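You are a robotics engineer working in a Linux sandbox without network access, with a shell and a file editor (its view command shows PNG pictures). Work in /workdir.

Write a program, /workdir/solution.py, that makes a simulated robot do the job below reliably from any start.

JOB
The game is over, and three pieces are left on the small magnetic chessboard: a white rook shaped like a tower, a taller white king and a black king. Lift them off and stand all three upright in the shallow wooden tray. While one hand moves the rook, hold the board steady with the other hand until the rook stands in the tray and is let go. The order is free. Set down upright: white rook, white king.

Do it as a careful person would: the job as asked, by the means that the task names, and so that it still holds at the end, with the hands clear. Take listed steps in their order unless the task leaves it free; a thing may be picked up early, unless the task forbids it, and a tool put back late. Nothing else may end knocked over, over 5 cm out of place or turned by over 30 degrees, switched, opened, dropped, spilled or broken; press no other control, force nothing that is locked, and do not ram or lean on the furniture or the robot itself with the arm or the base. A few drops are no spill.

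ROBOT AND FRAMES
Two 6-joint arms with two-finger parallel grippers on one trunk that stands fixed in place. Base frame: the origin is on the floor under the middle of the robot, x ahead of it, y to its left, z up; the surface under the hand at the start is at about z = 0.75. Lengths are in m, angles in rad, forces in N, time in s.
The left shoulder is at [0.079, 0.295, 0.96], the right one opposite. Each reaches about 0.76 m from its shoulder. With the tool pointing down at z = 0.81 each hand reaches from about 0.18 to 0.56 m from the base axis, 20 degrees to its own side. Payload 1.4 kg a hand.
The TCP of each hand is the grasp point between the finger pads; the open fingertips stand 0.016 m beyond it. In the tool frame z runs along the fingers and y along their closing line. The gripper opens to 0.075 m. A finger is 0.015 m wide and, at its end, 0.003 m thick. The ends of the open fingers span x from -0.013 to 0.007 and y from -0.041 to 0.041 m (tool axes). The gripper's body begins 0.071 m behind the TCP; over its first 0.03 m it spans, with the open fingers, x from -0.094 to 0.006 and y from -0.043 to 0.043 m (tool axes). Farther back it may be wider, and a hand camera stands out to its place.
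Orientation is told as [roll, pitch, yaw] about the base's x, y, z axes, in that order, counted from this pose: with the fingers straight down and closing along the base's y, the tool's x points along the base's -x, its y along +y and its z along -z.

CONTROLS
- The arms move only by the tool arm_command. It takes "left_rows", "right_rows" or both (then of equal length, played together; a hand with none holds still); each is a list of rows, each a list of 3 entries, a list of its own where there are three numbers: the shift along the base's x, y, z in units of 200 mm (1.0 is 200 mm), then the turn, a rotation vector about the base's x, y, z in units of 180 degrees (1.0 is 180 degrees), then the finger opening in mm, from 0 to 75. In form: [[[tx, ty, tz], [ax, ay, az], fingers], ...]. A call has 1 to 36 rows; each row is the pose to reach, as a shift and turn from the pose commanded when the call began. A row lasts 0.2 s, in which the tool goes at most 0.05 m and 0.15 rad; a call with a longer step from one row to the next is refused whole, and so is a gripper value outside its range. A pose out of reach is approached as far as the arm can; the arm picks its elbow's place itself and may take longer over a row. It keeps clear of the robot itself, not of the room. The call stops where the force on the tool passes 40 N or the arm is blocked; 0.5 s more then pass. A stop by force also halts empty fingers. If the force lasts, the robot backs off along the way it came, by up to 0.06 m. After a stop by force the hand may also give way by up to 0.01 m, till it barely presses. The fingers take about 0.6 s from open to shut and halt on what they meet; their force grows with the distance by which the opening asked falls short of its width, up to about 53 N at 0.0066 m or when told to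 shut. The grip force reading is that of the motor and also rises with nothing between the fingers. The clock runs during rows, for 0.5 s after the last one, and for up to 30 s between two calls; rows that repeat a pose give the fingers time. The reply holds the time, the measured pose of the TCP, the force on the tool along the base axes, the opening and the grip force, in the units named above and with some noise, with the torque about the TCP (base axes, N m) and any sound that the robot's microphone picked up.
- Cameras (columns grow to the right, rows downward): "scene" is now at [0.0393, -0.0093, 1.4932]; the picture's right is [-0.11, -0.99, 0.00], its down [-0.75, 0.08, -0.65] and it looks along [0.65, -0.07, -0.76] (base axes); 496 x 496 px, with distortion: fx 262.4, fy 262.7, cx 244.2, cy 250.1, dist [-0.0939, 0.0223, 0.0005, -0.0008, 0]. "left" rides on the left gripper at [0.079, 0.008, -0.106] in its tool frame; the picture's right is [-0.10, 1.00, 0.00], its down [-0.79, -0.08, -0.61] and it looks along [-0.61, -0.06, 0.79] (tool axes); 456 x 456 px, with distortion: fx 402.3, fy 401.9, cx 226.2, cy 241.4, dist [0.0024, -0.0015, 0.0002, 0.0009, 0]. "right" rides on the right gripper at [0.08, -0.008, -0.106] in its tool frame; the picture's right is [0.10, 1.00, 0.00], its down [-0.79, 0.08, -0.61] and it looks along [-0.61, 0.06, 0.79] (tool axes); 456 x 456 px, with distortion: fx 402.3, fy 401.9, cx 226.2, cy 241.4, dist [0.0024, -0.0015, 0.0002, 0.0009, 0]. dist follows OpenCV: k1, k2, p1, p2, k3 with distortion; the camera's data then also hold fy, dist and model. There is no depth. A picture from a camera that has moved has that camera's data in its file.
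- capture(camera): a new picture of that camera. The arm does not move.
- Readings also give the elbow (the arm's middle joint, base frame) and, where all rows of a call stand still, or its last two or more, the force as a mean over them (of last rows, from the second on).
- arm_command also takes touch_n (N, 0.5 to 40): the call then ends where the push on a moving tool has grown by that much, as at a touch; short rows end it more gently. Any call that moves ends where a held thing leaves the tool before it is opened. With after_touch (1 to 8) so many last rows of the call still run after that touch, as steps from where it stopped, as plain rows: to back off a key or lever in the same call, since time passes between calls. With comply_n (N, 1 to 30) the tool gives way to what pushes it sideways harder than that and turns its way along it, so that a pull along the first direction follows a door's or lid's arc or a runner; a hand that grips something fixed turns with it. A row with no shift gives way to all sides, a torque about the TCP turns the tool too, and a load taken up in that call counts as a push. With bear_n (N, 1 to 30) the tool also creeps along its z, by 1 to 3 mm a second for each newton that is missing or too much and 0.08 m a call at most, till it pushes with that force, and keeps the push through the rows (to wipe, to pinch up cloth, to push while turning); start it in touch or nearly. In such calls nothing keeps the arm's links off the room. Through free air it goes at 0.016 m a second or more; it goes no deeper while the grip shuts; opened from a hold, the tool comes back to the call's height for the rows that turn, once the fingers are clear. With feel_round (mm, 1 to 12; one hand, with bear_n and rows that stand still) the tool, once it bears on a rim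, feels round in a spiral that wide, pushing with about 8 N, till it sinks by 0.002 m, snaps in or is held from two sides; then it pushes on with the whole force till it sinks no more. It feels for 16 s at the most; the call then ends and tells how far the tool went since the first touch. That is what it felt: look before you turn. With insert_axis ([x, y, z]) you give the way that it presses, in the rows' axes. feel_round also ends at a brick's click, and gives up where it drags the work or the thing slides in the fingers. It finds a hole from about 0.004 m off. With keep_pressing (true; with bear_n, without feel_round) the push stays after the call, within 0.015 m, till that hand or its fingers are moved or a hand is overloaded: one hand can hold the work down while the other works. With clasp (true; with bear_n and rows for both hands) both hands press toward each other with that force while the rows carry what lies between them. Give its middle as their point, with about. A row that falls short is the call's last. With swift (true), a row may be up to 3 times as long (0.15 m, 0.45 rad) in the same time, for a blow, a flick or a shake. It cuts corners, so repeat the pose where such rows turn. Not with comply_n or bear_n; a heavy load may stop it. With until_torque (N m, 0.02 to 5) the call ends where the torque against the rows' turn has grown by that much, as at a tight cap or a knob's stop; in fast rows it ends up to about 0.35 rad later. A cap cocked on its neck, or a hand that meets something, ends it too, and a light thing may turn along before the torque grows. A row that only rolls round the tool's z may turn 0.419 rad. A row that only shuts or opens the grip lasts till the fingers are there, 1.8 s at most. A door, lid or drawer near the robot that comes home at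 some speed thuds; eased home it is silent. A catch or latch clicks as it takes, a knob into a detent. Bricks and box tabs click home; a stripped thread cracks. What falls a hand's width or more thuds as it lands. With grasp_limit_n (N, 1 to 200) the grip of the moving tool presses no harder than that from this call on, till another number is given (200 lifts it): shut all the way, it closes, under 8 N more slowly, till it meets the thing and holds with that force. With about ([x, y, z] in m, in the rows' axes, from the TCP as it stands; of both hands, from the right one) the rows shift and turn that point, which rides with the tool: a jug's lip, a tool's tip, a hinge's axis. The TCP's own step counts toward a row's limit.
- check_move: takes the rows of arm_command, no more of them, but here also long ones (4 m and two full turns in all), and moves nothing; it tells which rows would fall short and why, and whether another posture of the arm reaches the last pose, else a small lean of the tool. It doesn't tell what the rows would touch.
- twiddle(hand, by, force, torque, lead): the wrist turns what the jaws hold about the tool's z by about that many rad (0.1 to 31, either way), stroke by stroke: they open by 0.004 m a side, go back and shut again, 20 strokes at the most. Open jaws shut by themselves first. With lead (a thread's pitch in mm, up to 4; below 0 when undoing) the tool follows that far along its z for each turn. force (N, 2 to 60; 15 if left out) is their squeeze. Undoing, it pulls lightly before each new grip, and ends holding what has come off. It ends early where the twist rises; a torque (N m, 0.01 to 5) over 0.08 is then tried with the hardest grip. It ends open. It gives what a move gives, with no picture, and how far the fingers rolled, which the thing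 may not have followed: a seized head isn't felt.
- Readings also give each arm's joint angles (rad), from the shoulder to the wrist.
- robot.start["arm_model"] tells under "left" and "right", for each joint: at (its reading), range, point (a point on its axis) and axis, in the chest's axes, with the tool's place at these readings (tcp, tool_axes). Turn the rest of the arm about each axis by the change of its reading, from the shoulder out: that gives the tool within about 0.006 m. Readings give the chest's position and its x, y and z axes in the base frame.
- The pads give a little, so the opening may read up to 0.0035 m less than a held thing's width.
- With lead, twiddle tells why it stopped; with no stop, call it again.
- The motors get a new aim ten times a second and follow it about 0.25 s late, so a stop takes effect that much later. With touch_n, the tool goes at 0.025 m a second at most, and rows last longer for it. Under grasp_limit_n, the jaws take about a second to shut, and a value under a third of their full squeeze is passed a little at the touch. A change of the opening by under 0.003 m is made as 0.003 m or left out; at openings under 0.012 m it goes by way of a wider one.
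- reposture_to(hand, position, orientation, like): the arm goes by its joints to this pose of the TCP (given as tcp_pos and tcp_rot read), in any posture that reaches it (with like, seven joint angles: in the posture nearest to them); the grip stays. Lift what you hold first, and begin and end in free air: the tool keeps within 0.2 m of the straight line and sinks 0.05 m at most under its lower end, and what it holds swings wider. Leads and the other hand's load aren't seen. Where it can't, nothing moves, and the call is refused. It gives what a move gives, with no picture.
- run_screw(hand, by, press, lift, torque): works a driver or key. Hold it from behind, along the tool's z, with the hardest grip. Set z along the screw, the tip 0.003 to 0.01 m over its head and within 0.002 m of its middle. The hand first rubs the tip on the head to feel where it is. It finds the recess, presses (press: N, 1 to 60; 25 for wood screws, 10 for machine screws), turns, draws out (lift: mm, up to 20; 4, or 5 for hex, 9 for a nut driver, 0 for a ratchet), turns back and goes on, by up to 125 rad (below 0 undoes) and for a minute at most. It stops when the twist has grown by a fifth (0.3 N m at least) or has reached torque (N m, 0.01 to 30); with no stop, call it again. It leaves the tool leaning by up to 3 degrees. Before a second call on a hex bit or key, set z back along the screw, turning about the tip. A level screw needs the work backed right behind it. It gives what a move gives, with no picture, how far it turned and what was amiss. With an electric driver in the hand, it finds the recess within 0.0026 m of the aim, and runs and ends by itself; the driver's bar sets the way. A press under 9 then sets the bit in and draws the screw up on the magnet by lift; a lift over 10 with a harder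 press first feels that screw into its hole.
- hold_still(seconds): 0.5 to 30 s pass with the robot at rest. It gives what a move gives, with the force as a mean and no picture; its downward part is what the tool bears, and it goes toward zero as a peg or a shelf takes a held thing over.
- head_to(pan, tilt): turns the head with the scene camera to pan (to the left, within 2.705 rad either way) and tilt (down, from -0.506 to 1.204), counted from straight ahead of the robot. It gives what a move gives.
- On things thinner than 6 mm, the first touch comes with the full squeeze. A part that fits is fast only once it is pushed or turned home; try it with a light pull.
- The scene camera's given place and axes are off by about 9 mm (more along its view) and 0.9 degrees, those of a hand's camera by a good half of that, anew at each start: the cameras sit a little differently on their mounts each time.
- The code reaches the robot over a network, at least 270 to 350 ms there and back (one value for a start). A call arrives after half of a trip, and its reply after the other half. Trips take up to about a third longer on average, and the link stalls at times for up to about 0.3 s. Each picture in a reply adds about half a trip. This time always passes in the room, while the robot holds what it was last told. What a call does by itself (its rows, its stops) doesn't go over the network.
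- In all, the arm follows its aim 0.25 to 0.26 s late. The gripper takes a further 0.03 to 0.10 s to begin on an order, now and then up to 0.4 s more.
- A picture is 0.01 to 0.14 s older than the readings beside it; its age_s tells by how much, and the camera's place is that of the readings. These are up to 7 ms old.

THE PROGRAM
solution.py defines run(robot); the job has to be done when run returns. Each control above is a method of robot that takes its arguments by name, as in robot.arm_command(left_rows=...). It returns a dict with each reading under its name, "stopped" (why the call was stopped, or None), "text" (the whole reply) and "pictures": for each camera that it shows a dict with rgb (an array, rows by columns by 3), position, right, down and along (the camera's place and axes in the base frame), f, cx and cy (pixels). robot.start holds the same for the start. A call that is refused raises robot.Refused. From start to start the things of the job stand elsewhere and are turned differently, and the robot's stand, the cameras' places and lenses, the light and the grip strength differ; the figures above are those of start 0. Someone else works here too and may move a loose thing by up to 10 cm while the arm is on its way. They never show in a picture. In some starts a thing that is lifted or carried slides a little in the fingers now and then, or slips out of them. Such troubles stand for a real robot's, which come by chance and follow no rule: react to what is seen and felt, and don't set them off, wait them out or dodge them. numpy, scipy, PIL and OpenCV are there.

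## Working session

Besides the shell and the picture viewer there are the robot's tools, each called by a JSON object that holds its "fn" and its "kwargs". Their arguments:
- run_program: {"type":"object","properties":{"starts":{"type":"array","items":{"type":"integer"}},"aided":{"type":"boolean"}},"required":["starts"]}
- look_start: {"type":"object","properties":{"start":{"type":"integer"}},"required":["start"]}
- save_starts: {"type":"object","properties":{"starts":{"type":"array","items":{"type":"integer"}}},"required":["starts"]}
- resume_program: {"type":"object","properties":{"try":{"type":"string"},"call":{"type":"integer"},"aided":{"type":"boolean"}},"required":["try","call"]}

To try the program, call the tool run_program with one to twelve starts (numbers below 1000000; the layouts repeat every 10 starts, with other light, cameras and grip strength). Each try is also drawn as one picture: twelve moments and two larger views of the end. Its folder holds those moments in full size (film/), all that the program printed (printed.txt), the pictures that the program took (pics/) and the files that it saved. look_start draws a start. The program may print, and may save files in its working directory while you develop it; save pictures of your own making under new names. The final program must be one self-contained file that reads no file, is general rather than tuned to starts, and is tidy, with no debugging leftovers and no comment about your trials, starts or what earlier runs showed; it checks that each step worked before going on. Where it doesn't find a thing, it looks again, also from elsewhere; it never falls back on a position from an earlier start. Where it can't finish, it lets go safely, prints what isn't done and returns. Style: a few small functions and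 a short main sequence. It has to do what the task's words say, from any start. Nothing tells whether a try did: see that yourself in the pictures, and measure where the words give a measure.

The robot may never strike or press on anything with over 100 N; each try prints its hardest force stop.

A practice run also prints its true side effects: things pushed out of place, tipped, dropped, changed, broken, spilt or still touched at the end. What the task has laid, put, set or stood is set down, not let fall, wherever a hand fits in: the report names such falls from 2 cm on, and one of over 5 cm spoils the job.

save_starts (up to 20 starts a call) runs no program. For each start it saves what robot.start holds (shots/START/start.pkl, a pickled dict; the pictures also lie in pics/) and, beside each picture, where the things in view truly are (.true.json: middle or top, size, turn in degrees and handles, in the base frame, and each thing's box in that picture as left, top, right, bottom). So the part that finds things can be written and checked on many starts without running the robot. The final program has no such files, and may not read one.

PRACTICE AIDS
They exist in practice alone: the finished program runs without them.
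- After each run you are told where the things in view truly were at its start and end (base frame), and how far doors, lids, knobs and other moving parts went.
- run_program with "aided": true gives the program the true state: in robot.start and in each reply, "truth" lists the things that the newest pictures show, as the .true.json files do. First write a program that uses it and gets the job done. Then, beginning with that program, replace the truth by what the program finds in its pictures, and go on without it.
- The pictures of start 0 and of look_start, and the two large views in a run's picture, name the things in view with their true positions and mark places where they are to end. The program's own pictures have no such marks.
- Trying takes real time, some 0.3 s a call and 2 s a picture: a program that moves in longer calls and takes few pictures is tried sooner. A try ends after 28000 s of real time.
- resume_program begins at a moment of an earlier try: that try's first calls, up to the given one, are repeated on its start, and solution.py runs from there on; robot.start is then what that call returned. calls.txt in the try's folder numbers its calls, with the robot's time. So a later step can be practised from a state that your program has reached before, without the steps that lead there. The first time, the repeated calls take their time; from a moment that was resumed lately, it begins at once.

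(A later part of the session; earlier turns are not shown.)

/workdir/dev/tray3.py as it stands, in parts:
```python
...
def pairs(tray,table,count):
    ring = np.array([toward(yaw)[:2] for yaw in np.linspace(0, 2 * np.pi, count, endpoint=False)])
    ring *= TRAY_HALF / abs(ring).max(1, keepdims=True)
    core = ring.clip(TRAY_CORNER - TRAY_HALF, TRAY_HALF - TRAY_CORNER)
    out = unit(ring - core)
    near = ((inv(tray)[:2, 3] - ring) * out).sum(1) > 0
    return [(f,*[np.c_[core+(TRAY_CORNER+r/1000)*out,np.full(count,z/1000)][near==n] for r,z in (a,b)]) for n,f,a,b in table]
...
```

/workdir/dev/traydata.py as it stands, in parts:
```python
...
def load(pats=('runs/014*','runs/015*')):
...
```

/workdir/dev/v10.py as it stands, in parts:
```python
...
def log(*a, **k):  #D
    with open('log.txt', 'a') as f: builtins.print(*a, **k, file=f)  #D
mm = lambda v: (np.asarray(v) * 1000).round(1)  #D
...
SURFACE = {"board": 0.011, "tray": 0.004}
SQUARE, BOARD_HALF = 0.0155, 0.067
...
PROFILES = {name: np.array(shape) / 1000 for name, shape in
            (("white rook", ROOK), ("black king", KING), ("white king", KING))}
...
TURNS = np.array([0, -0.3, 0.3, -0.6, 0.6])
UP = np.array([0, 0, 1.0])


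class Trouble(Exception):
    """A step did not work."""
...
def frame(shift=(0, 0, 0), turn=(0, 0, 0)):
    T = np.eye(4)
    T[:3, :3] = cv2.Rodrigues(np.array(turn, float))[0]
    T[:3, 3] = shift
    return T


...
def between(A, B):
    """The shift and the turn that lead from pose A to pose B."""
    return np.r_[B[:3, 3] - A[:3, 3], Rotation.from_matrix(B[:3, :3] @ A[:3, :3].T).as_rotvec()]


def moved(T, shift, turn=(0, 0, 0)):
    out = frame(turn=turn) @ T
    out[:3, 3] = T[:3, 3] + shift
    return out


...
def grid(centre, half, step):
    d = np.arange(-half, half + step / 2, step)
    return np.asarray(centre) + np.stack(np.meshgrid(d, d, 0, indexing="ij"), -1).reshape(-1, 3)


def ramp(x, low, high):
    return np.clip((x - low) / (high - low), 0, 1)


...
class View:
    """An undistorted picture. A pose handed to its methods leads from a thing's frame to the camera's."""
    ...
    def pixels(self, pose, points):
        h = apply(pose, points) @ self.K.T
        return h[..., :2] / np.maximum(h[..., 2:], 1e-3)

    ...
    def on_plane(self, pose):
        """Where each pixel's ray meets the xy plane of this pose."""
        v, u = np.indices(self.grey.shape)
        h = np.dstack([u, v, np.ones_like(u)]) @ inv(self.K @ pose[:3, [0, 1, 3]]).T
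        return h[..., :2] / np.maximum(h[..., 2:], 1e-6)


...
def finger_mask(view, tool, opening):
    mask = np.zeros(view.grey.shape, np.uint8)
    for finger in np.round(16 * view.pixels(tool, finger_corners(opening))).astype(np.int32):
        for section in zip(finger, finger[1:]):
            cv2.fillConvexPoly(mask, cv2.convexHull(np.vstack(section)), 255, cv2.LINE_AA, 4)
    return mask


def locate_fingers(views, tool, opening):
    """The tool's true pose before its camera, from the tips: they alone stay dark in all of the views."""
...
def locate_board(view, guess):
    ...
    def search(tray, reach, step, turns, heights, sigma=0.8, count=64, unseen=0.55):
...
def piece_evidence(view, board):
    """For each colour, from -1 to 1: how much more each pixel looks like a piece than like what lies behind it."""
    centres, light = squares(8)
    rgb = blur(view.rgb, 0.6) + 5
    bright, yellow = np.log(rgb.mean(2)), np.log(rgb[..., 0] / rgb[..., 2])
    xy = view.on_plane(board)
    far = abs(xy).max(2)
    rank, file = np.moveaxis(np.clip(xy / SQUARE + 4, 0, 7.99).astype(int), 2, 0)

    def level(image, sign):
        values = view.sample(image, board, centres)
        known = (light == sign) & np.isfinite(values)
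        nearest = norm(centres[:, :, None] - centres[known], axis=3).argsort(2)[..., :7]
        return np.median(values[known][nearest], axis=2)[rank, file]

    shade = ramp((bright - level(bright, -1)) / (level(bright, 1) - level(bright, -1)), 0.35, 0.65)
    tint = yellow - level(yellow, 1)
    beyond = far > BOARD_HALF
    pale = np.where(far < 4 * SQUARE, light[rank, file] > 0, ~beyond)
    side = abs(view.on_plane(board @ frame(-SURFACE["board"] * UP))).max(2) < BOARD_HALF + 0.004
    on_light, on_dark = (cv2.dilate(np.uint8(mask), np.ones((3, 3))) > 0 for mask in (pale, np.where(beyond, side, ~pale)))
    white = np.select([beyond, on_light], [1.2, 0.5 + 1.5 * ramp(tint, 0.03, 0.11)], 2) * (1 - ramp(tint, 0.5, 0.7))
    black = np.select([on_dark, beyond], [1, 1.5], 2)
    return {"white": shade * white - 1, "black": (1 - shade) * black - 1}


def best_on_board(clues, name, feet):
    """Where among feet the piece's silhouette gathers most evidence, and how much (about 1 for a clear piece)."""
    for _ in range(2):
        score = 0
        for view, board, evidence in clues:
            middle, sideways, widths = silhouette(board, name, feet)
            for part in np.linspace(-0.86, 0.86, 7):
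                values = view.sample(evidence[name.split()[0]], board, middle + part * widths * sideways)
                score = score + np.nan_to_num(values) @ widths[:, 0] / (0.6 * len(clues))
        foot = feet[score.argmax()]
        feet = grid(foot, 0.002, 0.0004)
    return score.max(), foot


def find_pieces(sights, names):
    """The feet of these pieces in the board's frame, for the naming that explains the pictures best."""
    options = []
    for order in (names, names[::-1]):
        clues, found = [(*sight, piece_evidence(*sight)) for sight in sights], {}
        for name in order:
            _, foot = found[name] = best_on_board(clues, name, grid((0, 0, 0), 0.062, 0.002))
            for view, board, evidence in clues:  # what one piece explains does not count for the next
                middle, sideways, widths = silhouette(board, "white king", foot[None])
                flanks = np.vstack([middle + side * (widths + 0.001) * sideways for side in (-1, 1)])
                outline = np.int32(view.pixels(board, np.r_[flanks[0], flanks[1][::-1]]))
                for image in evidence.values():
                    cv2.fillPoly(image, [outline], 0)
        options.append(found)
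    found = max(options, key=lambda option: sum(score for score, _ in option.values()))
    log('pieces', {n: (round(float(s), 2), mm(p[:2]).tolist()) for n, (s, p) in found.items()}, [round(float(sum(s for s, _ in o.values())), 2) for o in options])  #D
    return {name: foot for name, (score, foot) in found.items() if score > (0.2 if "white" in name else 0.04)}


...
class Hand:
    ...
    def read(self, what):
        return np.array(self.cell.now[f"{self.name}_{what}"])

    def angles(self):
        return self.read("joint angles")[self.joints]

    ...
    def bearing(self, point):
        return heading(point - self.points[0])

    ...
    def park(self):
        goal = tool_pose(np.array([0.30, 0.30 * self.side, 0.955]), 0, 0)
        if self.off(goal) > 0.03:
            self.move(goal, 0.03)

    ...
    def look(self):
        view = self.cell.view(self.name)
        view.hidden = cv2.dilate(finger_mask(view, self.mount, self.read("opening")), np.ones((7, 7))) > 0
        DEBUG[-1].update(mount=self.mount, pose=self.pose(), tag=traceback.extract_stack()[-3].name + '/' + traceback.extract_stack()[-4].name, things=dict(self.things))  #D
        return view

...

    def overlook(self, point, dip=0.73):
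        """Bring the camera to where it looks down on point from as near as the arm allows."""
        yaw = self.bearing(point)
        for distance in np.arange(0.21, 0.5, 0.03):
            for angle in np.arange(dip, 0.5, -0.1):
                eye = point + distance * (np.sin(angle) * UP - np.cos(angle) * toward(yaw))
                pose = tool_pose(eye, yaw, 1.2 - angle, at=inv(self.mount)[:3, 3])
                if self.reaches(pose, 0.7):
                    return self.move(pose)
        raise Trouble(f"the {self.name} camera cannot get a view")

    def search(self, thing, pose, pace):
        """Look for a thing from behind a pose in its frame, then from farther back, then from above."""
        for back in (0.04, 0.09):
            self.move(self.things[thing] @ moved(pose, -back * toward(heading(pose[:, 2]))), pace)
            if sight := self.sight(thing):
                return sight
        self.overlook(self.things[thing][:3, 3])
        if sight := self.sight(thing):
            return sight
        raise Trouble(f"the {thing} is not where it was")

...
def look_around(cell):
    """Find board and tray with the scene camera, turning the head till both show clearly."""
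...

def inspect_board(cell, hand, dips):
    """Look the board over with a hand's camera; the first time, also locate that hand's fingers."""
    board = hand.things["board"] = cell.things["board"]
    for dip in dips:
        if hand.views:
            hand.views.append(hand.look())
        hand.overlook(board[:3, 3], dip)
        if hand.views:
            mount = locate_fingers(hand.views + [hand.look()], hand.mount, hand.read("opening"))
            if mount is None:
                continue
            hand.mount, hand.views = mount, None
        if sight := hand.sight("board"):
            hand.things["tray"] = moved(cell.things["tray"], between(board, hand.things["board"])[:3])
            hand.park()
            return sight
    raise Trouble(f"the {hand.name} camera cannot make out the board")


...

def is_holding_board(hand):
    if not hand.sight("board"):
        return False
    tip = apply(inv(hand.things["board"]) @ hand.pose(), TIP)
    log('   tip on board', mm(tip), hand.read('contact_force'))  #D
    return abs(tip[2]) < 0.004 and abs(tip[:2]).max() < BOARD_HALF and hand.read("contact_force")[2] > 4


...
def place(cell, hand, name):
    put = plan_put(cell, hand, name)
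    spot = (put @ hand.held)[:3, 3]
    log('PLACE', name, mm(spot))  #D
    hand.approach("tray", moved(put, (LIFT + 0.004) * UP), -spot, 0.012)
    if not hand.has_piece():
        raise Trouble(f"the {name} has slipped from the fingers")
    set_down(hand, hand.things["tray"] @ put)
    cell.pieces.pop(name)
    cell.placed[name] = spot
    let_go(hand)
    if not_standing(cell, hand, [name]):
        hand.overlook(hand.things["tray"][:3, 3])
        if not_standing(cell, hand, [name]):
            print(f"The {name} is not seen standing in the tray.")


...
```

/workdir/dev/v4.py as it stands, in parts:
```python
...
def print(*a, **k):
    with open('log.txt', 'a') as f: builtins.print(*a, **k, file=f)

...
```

```bash
cd /workdir; cat > dev/t62.py <<'EOF'
# show crops + evidence
import pickle,sys,numpy as np,cv2,importlib,re,warnings
warnings.simplefilter('ignore')
sys.path.insert(0,'dev')
from numpy.linalg import inv,norm
M=importlib.import_module(sys.argv[1]); M.log=lambda *a,**k:None
rows=[]
for spec in sys.argv[2:]:
    run,i=spec.split(':'); d=pickle.load(open(f'runs/{run}/debug.pkl','rb'))[int(i)]
    v=M.View(d['picture']); v.hidden=cv2.dilate(M.finger_mask(v,d['mount'],d['now'][d['camera']+'_opening']),np.ones((7,7)))>0
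    s=M.locate_board(v,d['mount']@inv(d['pose'])@d['things']['board'])
    e=M.piece_evidence(v,s)
    c=v.pixels(s,np.array([[x,y,z] for x in(-.07,.07) for y in(-.07,.07) for z in(0,.025)])); lo=np.maximum(c.min(0),0).astype(int); hi=np.minimum(c.max(0),455).astype(int)
    ims=[np.uint8(v.rgb),np.uint8(np.dstack([np.clip(e['white'],0,1),np.clip(-e['white'],0,1)*.3,np.clip(e['black'],0,1)]).clip(0,1)*255)]
    k=min(600/(hi-lo)[0],330/(hi-lo)[1]); row=np.zeros((330,1200,3),np.uint8)
    for j,im in enumerate(ims):
        im=cv2.resize(im[lo[1]:hi[1],lo[0]:hi[0]],None,fx=k,fy=k,interpolation=cv2.INTER_CUBIC)[:330,:600]; row[:im.shape[0],600*j:600*j+im.shape[1]]=im
    rows.append(row)
cv2.imwrite('/tmp/o.png',np.vstack(rows)[...,::-1])
EOF
python3 - <<'EOF'
import pickle
for i,d in enumerate(pickle.load(open('/workdir/runs/032_start421/debug.pkl','rb'))[:32]): print(i,d['camera'],d.get('tag'),end='; ')
EOF
python3 dev/t62.py v10 032_start421:11 032_start421:16 032_start421:17 032_start428:3
```

```text
0 scene None; 1 left survey/bring_to_tray; 2 left survey/bring_to_tray; 3 left inspect_board/survey; 4 right survey/bring_to_tray; 5 right survey/bring_to_tray; 6 right inspect_board/survey; 7 left search/approach; 8 left approach/hold_board; 9 left is_holding_board/hold_board; 10 right search/approach; 11 right approach/pick; 12 scene None; 13 left inspect_board/survey; 14 right inspect_board/survey; 15 scene None; 16 left inspect_board/survey; 17 right inspect_board/survey; 18 left search/approach; 19 left approach/hold_board; 20 left is_holding_board/hold_board; 21 right search/approach; 22 right approach/pick; 23 scene None; 24 left inspect_board/survey; 25 right inspect_board/survey; 26 left search/approach; 27 left approach/hold_board; 28 left is_holding_board/hold_board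; 29 right search/approach; 30 right approach/pick; 31 left search/approach; 
```

```bash
cd /workdir; python3 dev/t62.py v10 032_start421:11 032_start421:13 032_start421:14 032_start428:3
```

```text
(no output)
```

View /tmp/o.png

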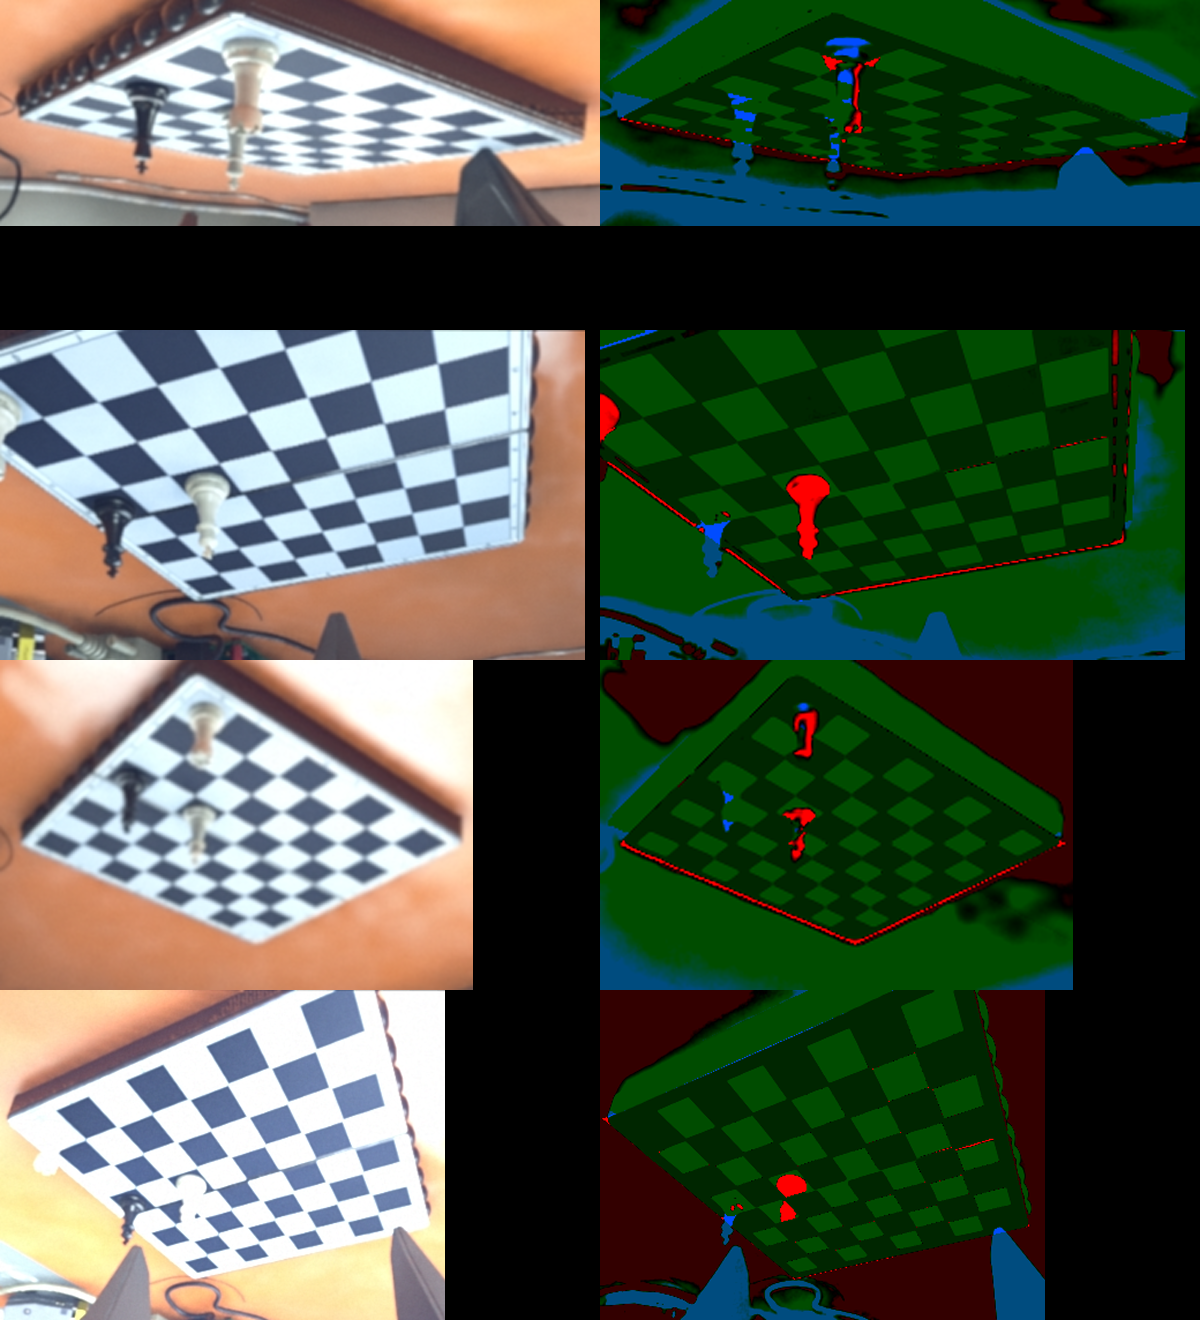

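```bash
cd /workdir; cat > dev/t63.py <<'EOF'
# collect survey pairs and hover views with the true squares
import pickle,glob,numpy as np,sys,re,cv2,warnings
warnings.simplefilter('ignore')
sys.path.insert(0,'dev')
import v10 as M
from numpy.linalg import inv
M.log=lambda *a,**k:None
N=list(M.PROFILES); pairs,hov=[],[]
for f in sorted(glob.glob('runs/*/debug.pkl')):
    if int(f[5:8])<14 or int(f[5:8]) in(22,29): continue
    run=f[5:].split('/')[0]
    try: T=open(f'runs/{run}/log.txt').read()
    except: continue
    m=re.search(r'pieces (\{.*\})',T)
    if not m: continue
    gt={n:np.r_[(np.round(np.array(p)/15.5-.5)+.5)*.0155,0] for n,(s,p) in eval(m[1].replace('np.float64','')).items()}
    D=pickle.load(open(f,'rb')); k=0; picked=False; last={}
    for i,d in enumerate(D):
        tag=d.get('tag','')
        if tag=='approach/place' and picked: k+=1; picked=False
        if k>2: break
        if tag in('inspect_board/survey','approach/pick') and 'things' in d:
            v=M.View(d['picture']); op=d['now'][d['camera']+'_opening']; v.hidden=cv2.dilate(M.finger_mask(v,d['mount'],op),np.ones((7,7)))>0
            s=M.locate_board(v,d['mount']@inv(d['pose'])@d['things']['board'])
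            if s is None: continue
            o=dict(run=run,i=i,picture=d['picture'],hidden=np.packbits(v.hidden),seen=s)
            if tag=='approach/pick': picked=True; hov.append(dict(o,name=N[k],gt=gt))
            elif k==0:
                last[d['camera']]=o
                if d['camera']=='right' and 'left' in last: pairs.append(dict(run=run,views=[last['left'],o],gt=gt)); last={}
pickle.dump((pairs,hov),open('/tmp/pieces.pkl','wb')); print(len(pairs),len(hov))
import collections
print(collections.Counter((int(p['run'].split('start')[1])%10,str([M.mm(p['gt'][n][:2]).tolist() for n in N])) for p in pairs))
EOF
rm /tmp/boards.pkl; time python3 dev/t63.py
```

```text
82 452
Counter({(1, '[[-54.2, -54.2], [-7.8, -54.2], [-7.8, -23.2]]'): 13, (8, '[[-54.2, -54.2], [-7.8, -54.2], [-7.8, -23.2]]'): 13, (2, '[[-54.2, -54.2], [-7.8, -54.2], [-7.8, -23.2]]'): 9, (3, '[[-54.2, -54.2], [-7.8, -54.2], [-7.8, -23.2]]'): 9, (5, '[[-54.2, -54.2], [-7.8, -54.2], [-7.8, -23.2]]'): 8, (7, '[[-54.2, -54.2], [-7.8, -54.2], [-7.8, -23.2]]'): 7, (0, '[[-54.2, -54.2], [-7.8, -54.2], [-7.8, -23.2]]'): 6, (4, '[[-54.2, -54.2], [-7.8, -54.2], [-7.8, -23.2]]'): 6, (6, '[[-54.2, -54.2], [-7.8, -54.2], [-7.8, -23.2]]'): 6, (9, '[[-54.2, -54.2], [-7.8, -54.2], [-7.8, -23.2]]'): 5})
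real	0m33.259s
user	0m31.084s
sys	0m2.480s
```

```bash
cd /workdir; python3 - <<'EOF'
s=open('dev/v10.py').read()
old=s[s.index('    shade = ramp((bright'):s.index('def best_on_board')]
new='''    shade = (bright - level(bright, -1)) / (level(bright, 1) - level(bright, -1))
    tint = yellow - np.maximum(level(yellow, 1), level(yellow, -1))
    beyond = far > BOARD_HALF
    pale = np.where(far < 4 * SQUARE, light[rank, file] > 0, ~beyond)
    side = abs(view.on_plane(board @ frame(-SURFACE["board"] * UP))).max(2) < BOARD_HALF + 0.004
    on_light, on_dark = (cv2.dilate(np.uint8(mask), np.ones((3, 3))) > 0 for mask in (pale, np.where(beyond, side, ~pale)))
    cream = ramp(tint, 0.08, 0.18) * ramp(shade, -0.1, 0.15) * ~beyond  # a white piece in shadow
    whiteness = np.maximum(ramp(shade, 0.35, 0.65), cream)
    unsure = np.where(bright > np.log(255), 0.9, 0.5 + 1.5 * ramp(tint, 0.03, 0.11))
    white = np.select([beyond, on_light], [1.2 * (1 - ramp(tint, 0.5, 0.7)), unsure], 2)
    black = np.select([on_dark, beyond], [1, 1.5], 2)
    return {"white": whiteness * white - 1, "black": (1 - whiteness) * black - 1}


'''
s=s.replace(old,new)
open('dev/v10.py','w').write(s)
EOF
cat > dev/t64.py <<'EOF'
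# offline piece test
import pickle,sys,numpy as np,cv2,importlib,re,warnings
warnings.simplefilter('ignore')
sys.path.insert(0,'dev')
from numpy.linalg import inv,norm
pairs,hov=pickle.load(open('/tmp/pieces.pkl','rb'))
gains=eval(sys.argv[2]); step=int(sys.argv[3]); what=sys.argv[4]
def view(M,o,g):
    p=dict(o['picture'])
    if g!=1: p['rgb']=np.uint8(np.clip(p['rgb']*g,0,255))
    v=M.View(p); v.hidden=np.unpackbits(o['hidden'])[:456*456].reshape(456,456)>0
    return v,o['seen']
for name in sys.argv[1].split(','):
  M=importlib.import_module(name); N=list(M.PROFILES)
  for g in gains:
    if 'p' in what:
        R=[]
        for p in pairs[::step]:
            buf=[]; M.log=lambda *a,**k: buf.append(a)
            f=M.find_pieces([view(M,o,gg) for o,gg in zip(p['views'],g)],N)
            sc=[buf[0][1][n][0] for n in N]; er=[norm(np.array(buf[0][1][n][1])-p['gt'][n][:2]*1000) for n in N]
            R.append(sc+er)
            if len(f)<3 or max(er)>2: print('  ',p['run'],sc,np.round(er,1),buf[0][2])
        R=np.array(R); print(name,g,'pairs: score min/5/50',np.percentile(R[:,:3],[0,5,50],axis=0).T.round(2).tolist(),'err 50/100',np.percentile(R[:,3:],[50,100],axis=0).T.round(1).tolist())
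    if 'h' in what:
        R={n:[] for n in N}; rng=np.random.default_rng(0)
        for o in hov[::step]:
            s=view(M,o,g[0]); c=[(*s,M.piece_evidence(*s))]; foot=o['gt'][o['name']]
            sc,_=M.best_on_board(c,o['name'],M.grid(foot,0.004,0.001))
            alt=foot+np.array([[0,.031,0],[0,.0155,0],[.0155,0,0]])[rng.integers(3)] if 'rook' in o['name'] else foot+np.array([[-.0155,0,0],[-.031,0,0]])[rng.integers(2)]
            R[o['name']].append((sc,M.best_on_board(c,o['name'],M.grid(alt,0.004,0.001))[0]))
            if sc<-0.1: print('  ',o['run'],o['i'],o['name'],round(sc,2))
        print(name,g[0],'hover',{n:(np.percentile(np.array(r)[:,0],[0,5,50]).round(2).tolist(),np.percentile(np.array(r)[:,1],[5,50,95]).round(2).tolist()) for n,r in R.items()})
EOF
(python3 dev/t64.py v9 "[(1,1)]" 1 ph > /tmp/a.txt &  python3 dev/t64.py v10 "[(1,1)]" 1 ph > /tmp/b.txt; wait); cat /tmp/a.txt /tmp/b.txt
```

```text
   027_start138 [0.94, 0.11, 1.04] [3.9 0.3 0.2] [2.09, 2.09]
   027_start138 [0.96, 0.12, 1.02] [4.9 0.3 0.2] [2.11, 2.07]
   032_start421 [0.15, 0.18, 0.6] [1.1 0.3 0.2] [0.82, 0.93]
v9 (1, 1) pairs: score min/5/50 [[0.15, 0.42, 0.76], [0.11, 0.13, 0.24], [0.5, 0.6, 1.0]] err 50/100 [[0.7, 4.9], [0.3, 0.7], [0.4, 0.7]]
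   017_start41 10 white rook -0.13
   017_start41 11 white rook -0.15
   024_start101 33 white king -0.64
   027_start138 72 black king -0.29
   027_start138 73 black king -0.27
   032_start421 11 white rook -0.36
   032_start421 22 white rook -0.44
   032_start421 30 white rook -0.45
   032_start421 42 black king -0.36
v9 1 hover {'white rook': ([-0.45, 0.08, 0.96], [-0.58, -0.09, 0.5]), 'black king': ([-0.36, -0.01, 0.25], [-0.46, -0.23, -0.04]), 'white king': ([-0.64, 0.72, 1.08], [-0.75, -0.41, 0.41])}
   027_start138 [0.95, 0.1, 1.06] [3.9 0.3 0.2] [2.11, 2.11]
   027_start138 [0.97, 0.11, 1.06] [4.9 0.3 0.2] [2.14, 2.14]
v10 (1, 1) pairs: score min/5/50 [[0.27, 0.43, 0.81], [0.1, 0.12, 0.23], [0.5, 0.64, 1.06]] err 50/100 [[0.7, 4.9], [0.3, 0.7], [0.4, 0.7]]
   024_start101 33 white king -0.64
   027_start138 72 black king -0.29
   027_start138 73 black king -0.27
   032_start421 42 black king -0.36
v10 1 hover {'white rook': ([-0.01, 0.46, 1.04], [-0.58, 0.06, 0.61]), 'black king': ([-0.36, -0.01, 0.24], [-0.47, -0.23, -0.05]), 'white king': ([-0.64, 0.79, 1.1], [-0.75, -0.41, 0.44])}
```

```bash
cd /workdir; cp dev/v10.py dev/v10b.py; python3 - <<'EOF'
s=open('dev/v10b.py').read()
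s=s.replace("black = np.select([on_dark, beyond], [1, 1.5], 2)","black = np.select([on_dark, beyond], [1 + ramp(-shade, 0.1, 0.3) * ~beyond, 1.5], 2)")
open('dev/v10b.py','w').write(s)
EOF
(python3 dev/t64.py v10 "[(1.6,1),(1,1.6),(1.6,1.6)]" 2 p > /tmp/a.txt &  python3 dev/t64.py v10b "[(1,1),(1.6,1),(1,1.6),(1.6,1.6)]" 2 p > /tmp/b.txt; wait); cat /tmp/a.txt /tmp/b.txt
```

```text
   017_start24 [0.2, 0.25, 1.0] [0.2 0.3 0.3] [1.37, 1.44]
   017_start45 [0.11, 0.26, 0.97] [2.2 0.2 0.3] [1.24, 1.34]
   020_start55 [0.12, 0.2, 0.85] [0.9 0.3 0.5] [1.09, 1.18]
   020_start57 [0.11, 0.2, 0.98] [0.7 0.3 0.3] [1.2, 1.3]
   025_start102 [0.17, 0.24, 0.91] [0.3 0.2 0.3] [1.28, 1.32]
   027_start115 [0.0, 0.12, 0.98] [13.8  0.2  0.5] [0.98, 1.1]
   027_start138 [0.55, 0.1, 0.95] [5.2 0.3 0.3] [1.51, 1.59]
   028_start213 [0.14, 0.25, 0.45] [0.4 0.3 0.3] [0.8, 0.84]
   028_start215 [0.04, 0.24, 0.96] [9.9 0.3 0.2] [1.15, 1.23]
   032_start421 [0.15, 0.13, 0.32] [0.7 0.7 0.5] [0.55, 0.61]
   032_start421 [0.13, 0.11, 0.34] [1.1 0.7 0.5] [0.55, 0.57]
v10 (1.6, 1) pairs: score min/5/50 [[0.0, 0.11, 0.45], [0.09, 0.1, 0.21], [0.32, 0.45, 0.82]] err 50/100 [[0.7, 13.8], [0.3, 0.7], [0.3, 0.7]]
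   027_start138 [0.55, 0.09, 0.97] [5.2 0.3 0.2] [1.54, 1.61]
v10 (1, 1.6) pairs: score min/5/50 [[0.27, 0.37, 0.47], [0.08, 0.09, 0.23], [0.53, 0.57, 0.79]] err 50/100 [[0.6, 5.2], [0.3, 0.7], [0.4, 0.7]]
   015_start22 [0.12, 0.22, 0.5] [0.3 0.3 0.8] [0.8, 0.83]
   015_start29 [0.17, 0.27, 0.47] [0.4 0.2 0.3] [0.85, 0.91]
   015_start31 [0.1, 0.2, 0.4] [0.3 0.4 0.3] [0.67, 0.69]
   015_start41 [0.02, 0.15, 0.42] [0.9 0.3 0.5] [0.57, 0.6]
   017_start24 [0.2, 0.24, 0.81] [0.2 0.3 0.3] [1.2, 1.24]
   017_start41 [0.05, 0.14, 0.4] [0.9 0.7 0.5] [0.57, 0.59]
   017_start43 [0.07, 0.17, 0.44] [1.1 0.3 0.7] [0.64, 0.68]
   017_start45 [0.11, 0.26, 0.85] [2.2 0.2 0.3] [1.11, 1.22]
   017_start48 [0.05, 0.07, 0.91] [160.    0.3   0.3] [0.93, 1.03]
   020_start46 [-0.0, 0.23, 0.69] [55.9  0.3  0.5] [0.85, 0.92]
   020_start51 [0.03, 0.14, 0.46] [1.2 0.7 0.5] [0.61, 0.63]
   020_start53 [0.18, 0.2, 0.44] [166.9   0.3   0.4] [0.81, 0.82]
   020_start55 [0.06, 0.17, 0.74] [1.1 0.3 0.5] [0.9, 0.97]
   020_start57 [-0.03, 0.21, 0.77] [5.9 0.3 0.3] [0.89, 0.95]
   020_start59 [0.06, 0.24, 0.48] [127.3   0.3   0.5] [0.77, 0.79]
   023_start101 [0.07, 0.2, 0.32] [160.3   0.3   0.4] [0.59, 0.59]
   024_start101 [0.33, 0.2, 0.05] [ 55.8   0.3 102.5] [0.58, 0.57]
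   024_start111 [0.15, 0.21, 0.45] [140.7   0.4   0.7] [0.78, 0.81]
   025_start102 [0.17, 0.24, 0.9] [0.2 0.2 0.3] [1.27, 1.3]
   025_start108 [0.07, 0.11, 0.73] [0.7 0.3 0.3] [0.85, 0.91]
   025_start118 [-0.0, 0.07, 0.86] [2.5 0.3 0.3] [0.84, 0.92]
   027_start115 [0.05, 0.08, 0.93] [126.5   0.3   0.3] [0.94, 1.07]
   027_start128 [0.01, 0.13, 0.88] [1.1 0.4 0.3] [0.95, 1.03]
   027_start138 [0.02, 0.11, 0.8] [0.3 0.3 0.3] [0.85, 0.92]
   027_start138 [0.14, 0.08, 0.86] [5.8 0.3 0.3] [0.95, 1.07]
   028_start211 [0.14, 0.15, 0.48] [126.8   0.7   0.7] [0.76, 0.77]
   028_start213 [0.1, 0.22, 0.51] [0.4 0.3 0.3] [0.79, 0.83]
   028_start215 [0.04, 0.23, 0.81] [9.9 0.3 0.5] [0.98, 1.08]
   032_start133 [0.16, 0.26, 0.52] [1.1 0.2 0.5] [0.9, 0.94]
   032_start150 [0.14, 0.16, 0.4] [0.7 0.3 0.5] [0.66, 0.7]
   032_start406 [0.48, 0.19, 0.15] [ 55.7   0.3 113. ] [0.82, 0.82]
   032_start421 [0.11, 0.08, 0.52] [141.1   0.7   0.5] [0.7, 0.71]
   032_start421 [0.54, 0.05, 0.07] [55.9  0.7 84.8] [0.66, 0.66]
v10 (1.6, 1.6) pairs: score min/5/50 [[-0.03, 0.0, 0.12], [0.05, 0.07, 0.2], [0.05, 0.15, 0.52]] err 50/100 [[1.1, 166.9], [0.3, 0.7], [0.4, 113.0]]
   027_start138 [0.97, 0.32, 1.06] [4.9 0.3 0.2] [2.35, 2.35]
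v10b (1, 1) pairs: score min/5/50 [[0.43, 0.44, 0.87], [0.23, 0.27, 0.42], [0.5, 0.74, 1.06]] err 50/100 [[0.7, 4.9], [0.3, 0.7], [0.4, 0.7]]
   017_start24 [0.2, 0.34, 1.0] [0.2 0.3 0.3] [1.46, 1.53]
   017_start45 [0.11, 0.35, 0.97] [2.2 0.3 0.3] [1.32, 1.42]
   020_start55 [0.12, 0.5, 0.85] [0.9 0.7 0.5] [1.39, 1.47]
   020_start57 [0.11, 0.44, 0.98] [0.7 0.3 0.3] [1.44, 1.53]
   025_start102 [0.17, 0.27, 0.91] [0.3 0.3 0.3] [1.31, 1.36]
   027_start115 [0.0, 0.37, 0.98] [13.8  0.3  0.5] [1.23, 1.35]
   027_start138 [0.55, 0.33, 0.95] [5.2 0.7 0.3] [1.74, 1.83]
   028_start213 [0.14, 0.55, 0.45] [0.4 0.3 0.3] [1.1, 1.14]
   028_start215 [0.04, 0.57, 0.96] [9.9 0.3 0.2] [1.48, 1.56]
   032_start421 [0.15, 0.5, 0.32] [0.7 0.7 0.5] [0.91, 0.98]
   032_start421 [0.13, 0.48, 0.34] [1.1 0.7 0.5] [0.92, 0.94]
v10b (1.6, 1) pairs: score min/5/50 [[0.0, 0.11, 0.45], [0.24, 0.28, 0.43], [0.32, 0.45, 0.82]] err 50/100 [[0.7, 13.8], [0.3, 0.7], [0.3, 0.7]]
   027_start138 [0.55, 0.36, 0.97] [5.2 0.7 0.2] [1.8, 1.88]
v10b (1, 1.6) pairs: score min/5/50 [[0.27, 0.37, 0.47], [0.24, 0.27, 0.44], [0.53, 0.57, 0.79]] err 50/100 [[0.6, 5.2], [0.3, 0.7], [0.4, 0.7]]
   015_start22 [0.12, 0.49, 0.5] [0.3 0.3 0.8] [1.08, 1.11]
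   015_start29 [0.17, 0.44, 0.47] [0.4 0.3 0.3] [1.02, 1.08]
   015_start31 [0.1, 0.41, 0.4] [0.3 0.7 0.3] [0.88, 0.91]
   015_start41 [0.02, 0.56, 0.42] [0.9 0.3 0.5] [0.98, 1.0]
   017_start24 [0.2, 0.35, 0.81] [0.2 0.3 0.3] [1.31, 1.35]
   017_start41 [0.05, 0.59, 0.4] [0.9 0.7 0.5] [1.02, 1.03]
   017_start43 [0.07, 0.41, 0.44] [1.1 0.3 0.7] [0.89, 0.93]
   017_start45 [0.11, 0.37, 0.85] [2.2 0.4 0.3] [1.22, 1.32]
   017_start48 [0.05, 0.45, 0.91] [160.    0.3   0.3] [1.31, 1.4]
   020_start46 [-0.0, 0.51, 0.69] [55.9  0.3  0.5] [1.13, 1.2]
   020_start51 [0.03, 0.42, 0.46] [1.2 0.7 0.5] [0.88, 0.91]
   020_start53 [0.18, 0.46, 0.44] [166.9   0.7   0.4] [1.07, 1.07]
   020_start55 [0.06, 0.48, 0.74] [1.1 0.7 0.5] [1.21, 1.29]
   020_start57 [-0.03, 0.47, 0.77] [5.9 0.3 0.3] [1.15, 1.21]
   020_start59 [0.06, 0.59, 0.48] [127.3   0.7   0.5] [1.11, 1.13]
   023_start101 [0.07, 0.35, 0.32] [160.3   0.4   0.4] [0.74, 0.74]
   024_start101 [0.33, 0.33, 0.05] [ 55.8   0.7 102.5] [0.7, 0.7]
   024_start111 [0.15, 0.39, 0.45] [140.7   0.4   0.7] [0.96, 0.99]
   025_start102 [0.17, 0.27, 0.9] [0.2 0.3 0.3] [1.31, 1.34]
   025_start108 [0.07, 0.55, 0.73] [0.7 0.3 0.3] [1.3, 1.35]
   025_start118 [-0.0, 0.47, 0.86] [2.5 0.7 0.3] [1.24, 1.32]
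   027_start115 [0.05, 0.38, 0.93] [126.5   0.3   0.3] [1.24, 1.37]
   027_start128 [0.01, 0.25, 0.88] [1.1 0.4 0.3] [1.06, 1.14]
   027_start138 [0.02, 0.45, 0.8] [0.3 0.3 0.3] [1.2, 1.26]
   027_start138 [0.14, 0.37, 0.86] [5.8 0.7 0.3] [1.25, 1.37]
   028_start211 [0.14, 0.25, 0.48] [126.8   0.7   0.7] [0.86, 0.88]
   028_start213 [0.1, 0.57, 0.51] [0.4 0.3 0.3] [1.14, 1.18]
   028_start215 [0.04, 0.58, 0.81] [9.9 0.3 0.5] [1.33, 1.43]
   032_start133 [0.16, 0.59, 0.52] [1.1 0.3 0.5] [1.23, 1.27]
   032_start150 [0.14, 0.63, 0.4] [0.7 0.7 0.5] [1.13, 1.17]
   032_start406 [0.48, 0.61, 0.15] [ 55.7   0.7 113. ] [1.24, 1.24]
   032_start421 [0.11, 0.51, 0.52] [141.1   1.1   0.5] [1.14, 1.14]
   032_start421 [0.54, 0.49, 0.07] [55.9  1.1 84.8] [1.1, 1.1]
v10b (1.6, 1.6) pairs: score min/5/50 [[-0.03, 0.0, 0.12], [0.25, 0.27, 0.45], [0.05, 0.15, 0.52]] err 50/100 [[1.1, 166.9], [0.3, 1.1], [0.4, 113.0]]
```

```bash
cd /workdir; cp dev/v10b.py dev/v10.py; cat > dev/t65.py <<'EOF'
import pickle,sys,numpy as np,cv2,importlib,re,warnings
warnings.simplefilter('ignore')
sys.path.insert(0,'dev')
M=importlib.import_module(sys.argv[1]); M.log=lambda *a,**k:None
pairs,hov=pickle.load(open('/tmp/pieces.pkl','rb')); G=eval(sys.argv[2]); rows=[]
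for run in sys.argv[3:]:
    p=[p for p in pairs if p['run']==run][0]; row=np.zeros((260,1400,3),np.uint8); j=0
    for o,g in zip(p['views'],G):
        q=dict(o['picture']); q['rgb']=np.uint8(np.clip(q['rgb']*g,0,255)); v=M.View(q); v.hidden=np.unpackbits(o['hidden'])[:456*456].reshape(456,456)>0; s=o['seen']
        e=M.piece_evidence(v,s)
        print(run,[round(M.best_on_board([(v,s,e)],n,f[None])[0],2) for n,f in p['gt'].items()])
        c=v.pixels(s,np.array([[x,y,z] for x in(-.075,.02) for y in(-.075,.01) for z in(0,.025)])); lo=np.maximum(c.min(0),0).astype(int); hi=np.minimum(c.max(0),455).astype(int)
        k=min(350/(hi-lo)[0],260/(hi-lo)[1])
        for im in [np.uint8(v.rgb),np.uint8(np.dstack([np.clip(e['white'],0,1),np.clip(-e['white'],0,1)*.3,np.clip(e['black'],0,1)]).clip(0,1)*255)]:
            im=cv2.resize(im[lo[1]:hi[1],lo[0]:hi[0]],None,fx=k,fy=k,interpolation=cv2.INTER_CUBIC)[:260,:350]; row[:im.shape[0],350*j:350*j+im.shape[1]]=im; j+=1
    rows.append(row)
cv2.imwrite('/tmp/o.png',np.vstack(rows)[...,::-1])
EOF
python3 dev/t65.py v10 "(1.6,1)" 027_start115 028_start215 020_start55 017_start45; cat dev/t58.py; python3 dev/t58.py | head -30
```

```text
027_start115 [np.float64(0.92), np.float64(0.16), np.float64(-0.05)]
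027_start115 [np.float64(1.07), np.float64(0.65), np.float64(0.0)]
028_start215 [np.float64(0.83), np.float64(0.4), np.float64(-0.05)]
028_start215 [np.float64(1.1), np.float64(0.78), np.float64(0.04)]
020_start55 [np.float64(0.84), np.float64(0.23), np.float64(-0.06)]
020_start55 [np.float64(0.92), np.float64(0.8), np.float64(0.31)]
017_start45 [np.float64(0.85), np.float64(0.34), np.float64(0.21)]
017_start45 [np.float64(1.1), np.float64(0.36), np.float64(0.1)]
import pickle,glob,numpy as np,cv2,os
ran={int(f.split('start')[1]) for f in glob.glob('runs/*') if int(f[5:8])>=12}
R=[]
for f in glob.glob('shots/*/start.pkl'):
    s=int(f.split('/')[1]); P=pickle.load(open(f,'rb'))['pictures']
    for c in ('left','right'):
        im=P[c]['rgb'].astype(np.float32); g=im.mean(2)
        hf=abs(g-cv2.GaussianBlur(g,(0,0),1))
        fing=im[420:450,60:150].reshape(-1,3).mean(0)
        R.append((s,c,g.mean(),(im[...,0]>250).mean(),np.median(hf),np.percentile(hf,98)/g.mean()*100,np.log(im[...,0].mean()/im[...,2].mean()),np.log(im[...,1].mean()**2/im[...,0].mean()/im[...,2].mean())))
names=['mean','clip','noise','sharp','warm','green']
print(len(R),[r for r in R if r[0]==213])
for k,n in enumerate(names):
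    S=sorted(R,key=lambda r:r[2+k]); f=lambda r:f"{r[0]}{r[1][0]}{'*' if r[0] in ran else ''}:{r[2+k]:.2f}"
    print(n,'med %.2f'%S[len(S)//2][2+k],'low',*map(f,S[:7]),'| high',*map(f,S[::-1][:9]))
256 [(213, 'left', np.float32(148.62967), np.float64(0.027316097260695598), np.float32(0.76103973), np.float32(9.073222), np.float32(0.40320563), np.float32(-0.13316675)), (213, 'right', np.float32(194.25905), np.float64(0.682344567559249), np.float32(0.84467316), np.float32(10.740291), np.float32(0.22767657), np.float32(0.056565743))]
mean med 126.72 low 136r*:84.92 427r:85.92 107l*:87.96 409r:89.46 102r*:91.86 127r*:93.16 135r:93.30 | high 428l*:202.91 213r*:194.26 406l*:176.04 122l*:176.01 150l*:172.14 3l:167.83 133r*:167.35 429l*:164.17 400l:162.07
clip med 0.00 low 3r:0.00 417l:0.00 138l*:0.00 405l:0.00 102l*:0.00 102r*:0.00 162l:0.00 | high 428l*:0.69 213r*:0.68 406l*:0.61 122l*:0.58 133r*:0.53 415l*:0.50 150l*:0.49 429l*:0.46 37r*:0.41
noise med 0.70 low 113l*:0.33 422r*:0.35 122l*:0.37 35l:0.38 159l:0.38 431r:0.38 172l:0.38 | high 100l*:1.34 424l:1.34 123l:1.33 35r:1.32 136l*:1.31 160r:1.30 436r:1.27 5r*:1.26 403r:1.25
sharp med 11.11 low 422r*:5.20 421r*:5.47 149r:5.67 402r:5.89 431l:6.04 9r*:6.06 122r*:6.16 | high 107l*:21.12 405l:21.09 5r*:20.88 424l:20.69 127l*:20.35 138l*:20.26 435r:20.20 407l:19.60 0l*:19.55
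warm med 0.42 low 117r:0.09 100l*:0.17 150l*:0.18 423l:0.19 400l:0.19 428l*:0.20 423r:0.20 | high 36l:0.77 0l*:0.69 113r*:0.66 162r:0.64 113l*:0.63 163r:0.63 146r:0.61 102r*:0.61 0r*:0.61
green med -0.14 low 36l:-0.26 0l*:-0.25 14l:-0.25 127l*:-0.23 409l:-0.22 136r*:-0.21 6r*:-0.21 | high 428l*:0.06 213r*:0.06 150l*:0.03 122l*:0.01 415l*:-0.01 133r*:-0.04 131r:-0.05 3l:-0.06 133l*:-0.06
```

View /tmp/o.png

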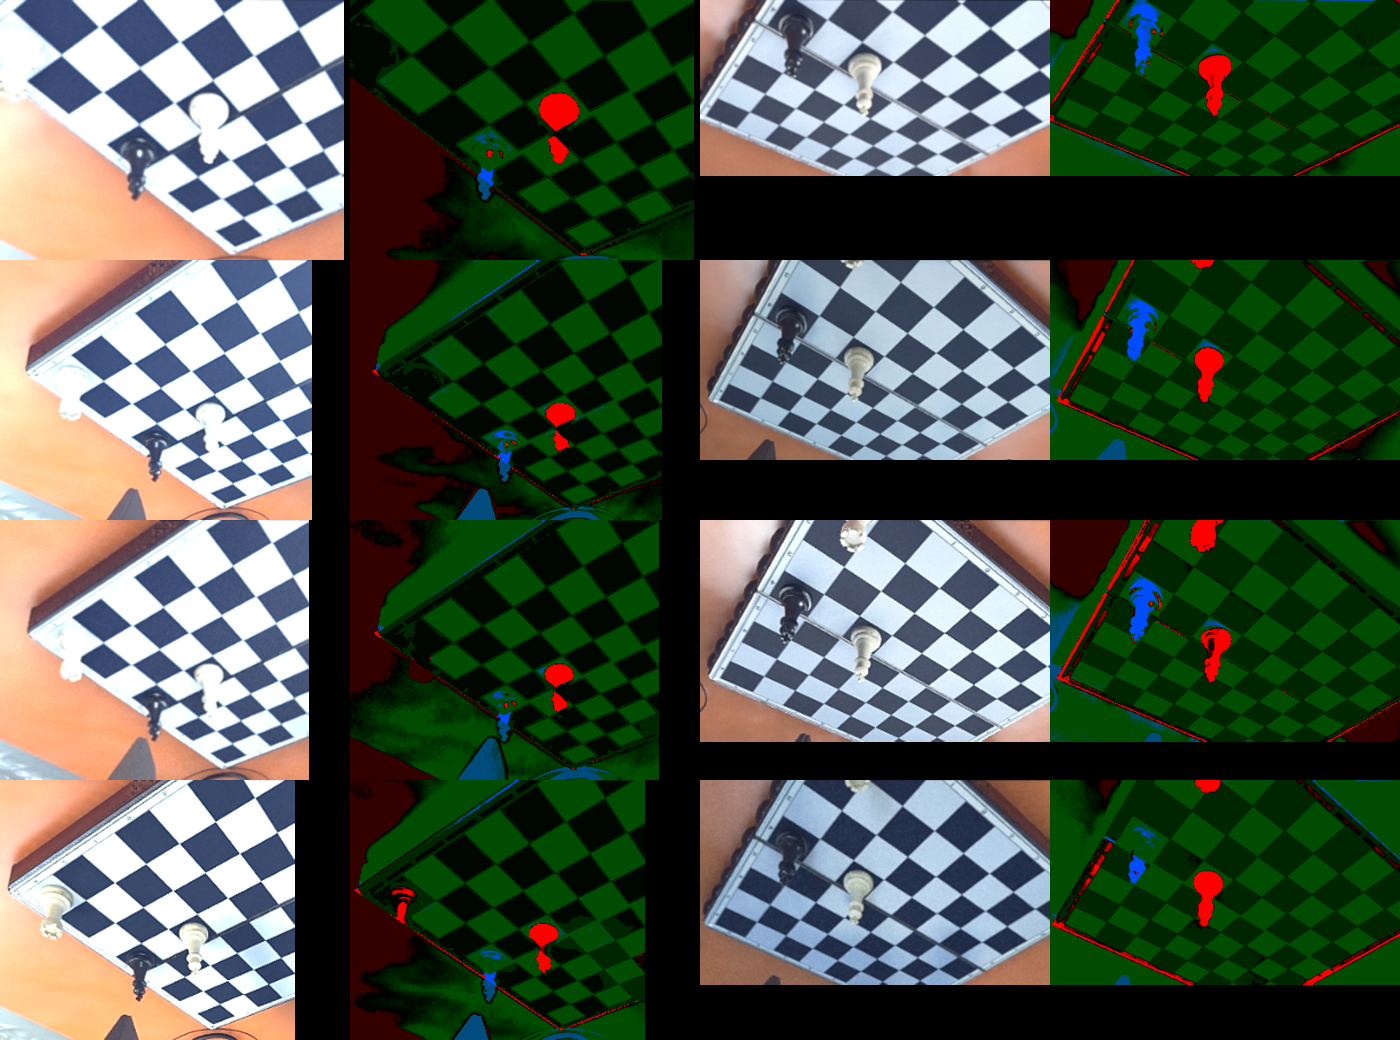

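```bash
cd /workdir; python3 - <<'EOF'
s=open('dev/v10.py').read()
def rep(a,b):
    global s
    assert s.count(a)==1,(s.count(a),a)
    s=s.replace(a,b)
rep('''    def overlook(self, point, dip=0.73):
        """Bring the camera to where it looks down on point from as near as the arm allows."""
        yaw = self.bearing(point)
''','''    def overlook(self, thing, dip=0.73, swing=0.0):
        """Bring the camera to where it looks down on a thing from as near as the arm allows."""
        point = self.things[thing][:3, 3]
        yaw = self.bearing(point) + self.side * swing
''')
rep("self.overlook(self.things[thing][:3, 3])","self.overlook(thing)")
s=s.replace('hand.overlook(hand.things["tray"][:3, 3])','hand.overlook("tray")')
old=s[s.index('def inspect_board'):s.index('def is_holding_board')]
rep(old,'''def inspect_board(cell, hand, outlooks):
    """Look the board over with a hand's camera; the first time, also locate that hand's fingers."""
    hand.things["board"] = cell.things["board"]
    for outlook in outlooks:
        if hand.views:
            hand.views.append(hand.look())
        hand.overlook("board", *outlook)
        if hand.views:
            mount = locate_fingers(hand.views + [hand.look()], hand.mount, hand.read("opening"))
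            if mount is None:
                continue
            hand.mount, hand.views = mount, None
        if sight := hand.sight("board"):
            hand.overlook("board", *outlook)  # aimed anew, so that all squares are in view
            sight = hand.sight("board") or sight
            hand.things["tray"] = moved(cell.things["tray"], between(cell.things["board"], hand.things["board"])[:3])
            hand.park()
            return sight
    raise Trouble(f"the {hand.name} camera cannot make out the board")


def survey(cell, attempt):
    """Find the board, the tray and the pieces that are not yet in it; later attempts look from other angles."""
    for hand in cell.hands:
        hand.park()
    look_around(cell)
    sights = [inspect_board(cell, hand, np.roll(OUTLOOKS, -(attempt // 2), axis=0)) for hand in cell.hands]
    cell.pieces = find_pieces(sights, [name for name in PROFILES if name not in cell.placed])


''')
rep("UP = np.array([0, 0, 1.0])\n","OUTLOOKS = [(0.73, 0), (0.65, 0.35), (0.95, 0)]\nUP = np.array([0, 0, 1.0])\n")
rep('''if score > (0.2 if "white" in name else 0.04)}''','''if score > 0.15}''')
open('dev/v10.py','w').write(s)
EOF
grep -n "overlook" dev/v10.py; cp dev/v10.py solution.py
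```

```text
653:    def overlook(self, thing, dip=0.73, swing=0.0):
671:        self.overlook(thing)
800:        hand.overlook("board", *outlook)
807:            hand.overlook("board", *outlook)  # aimed anew, so that all squares are in view
912:        hand.overlook("tray")
998:            hand.overlook("tray")
```

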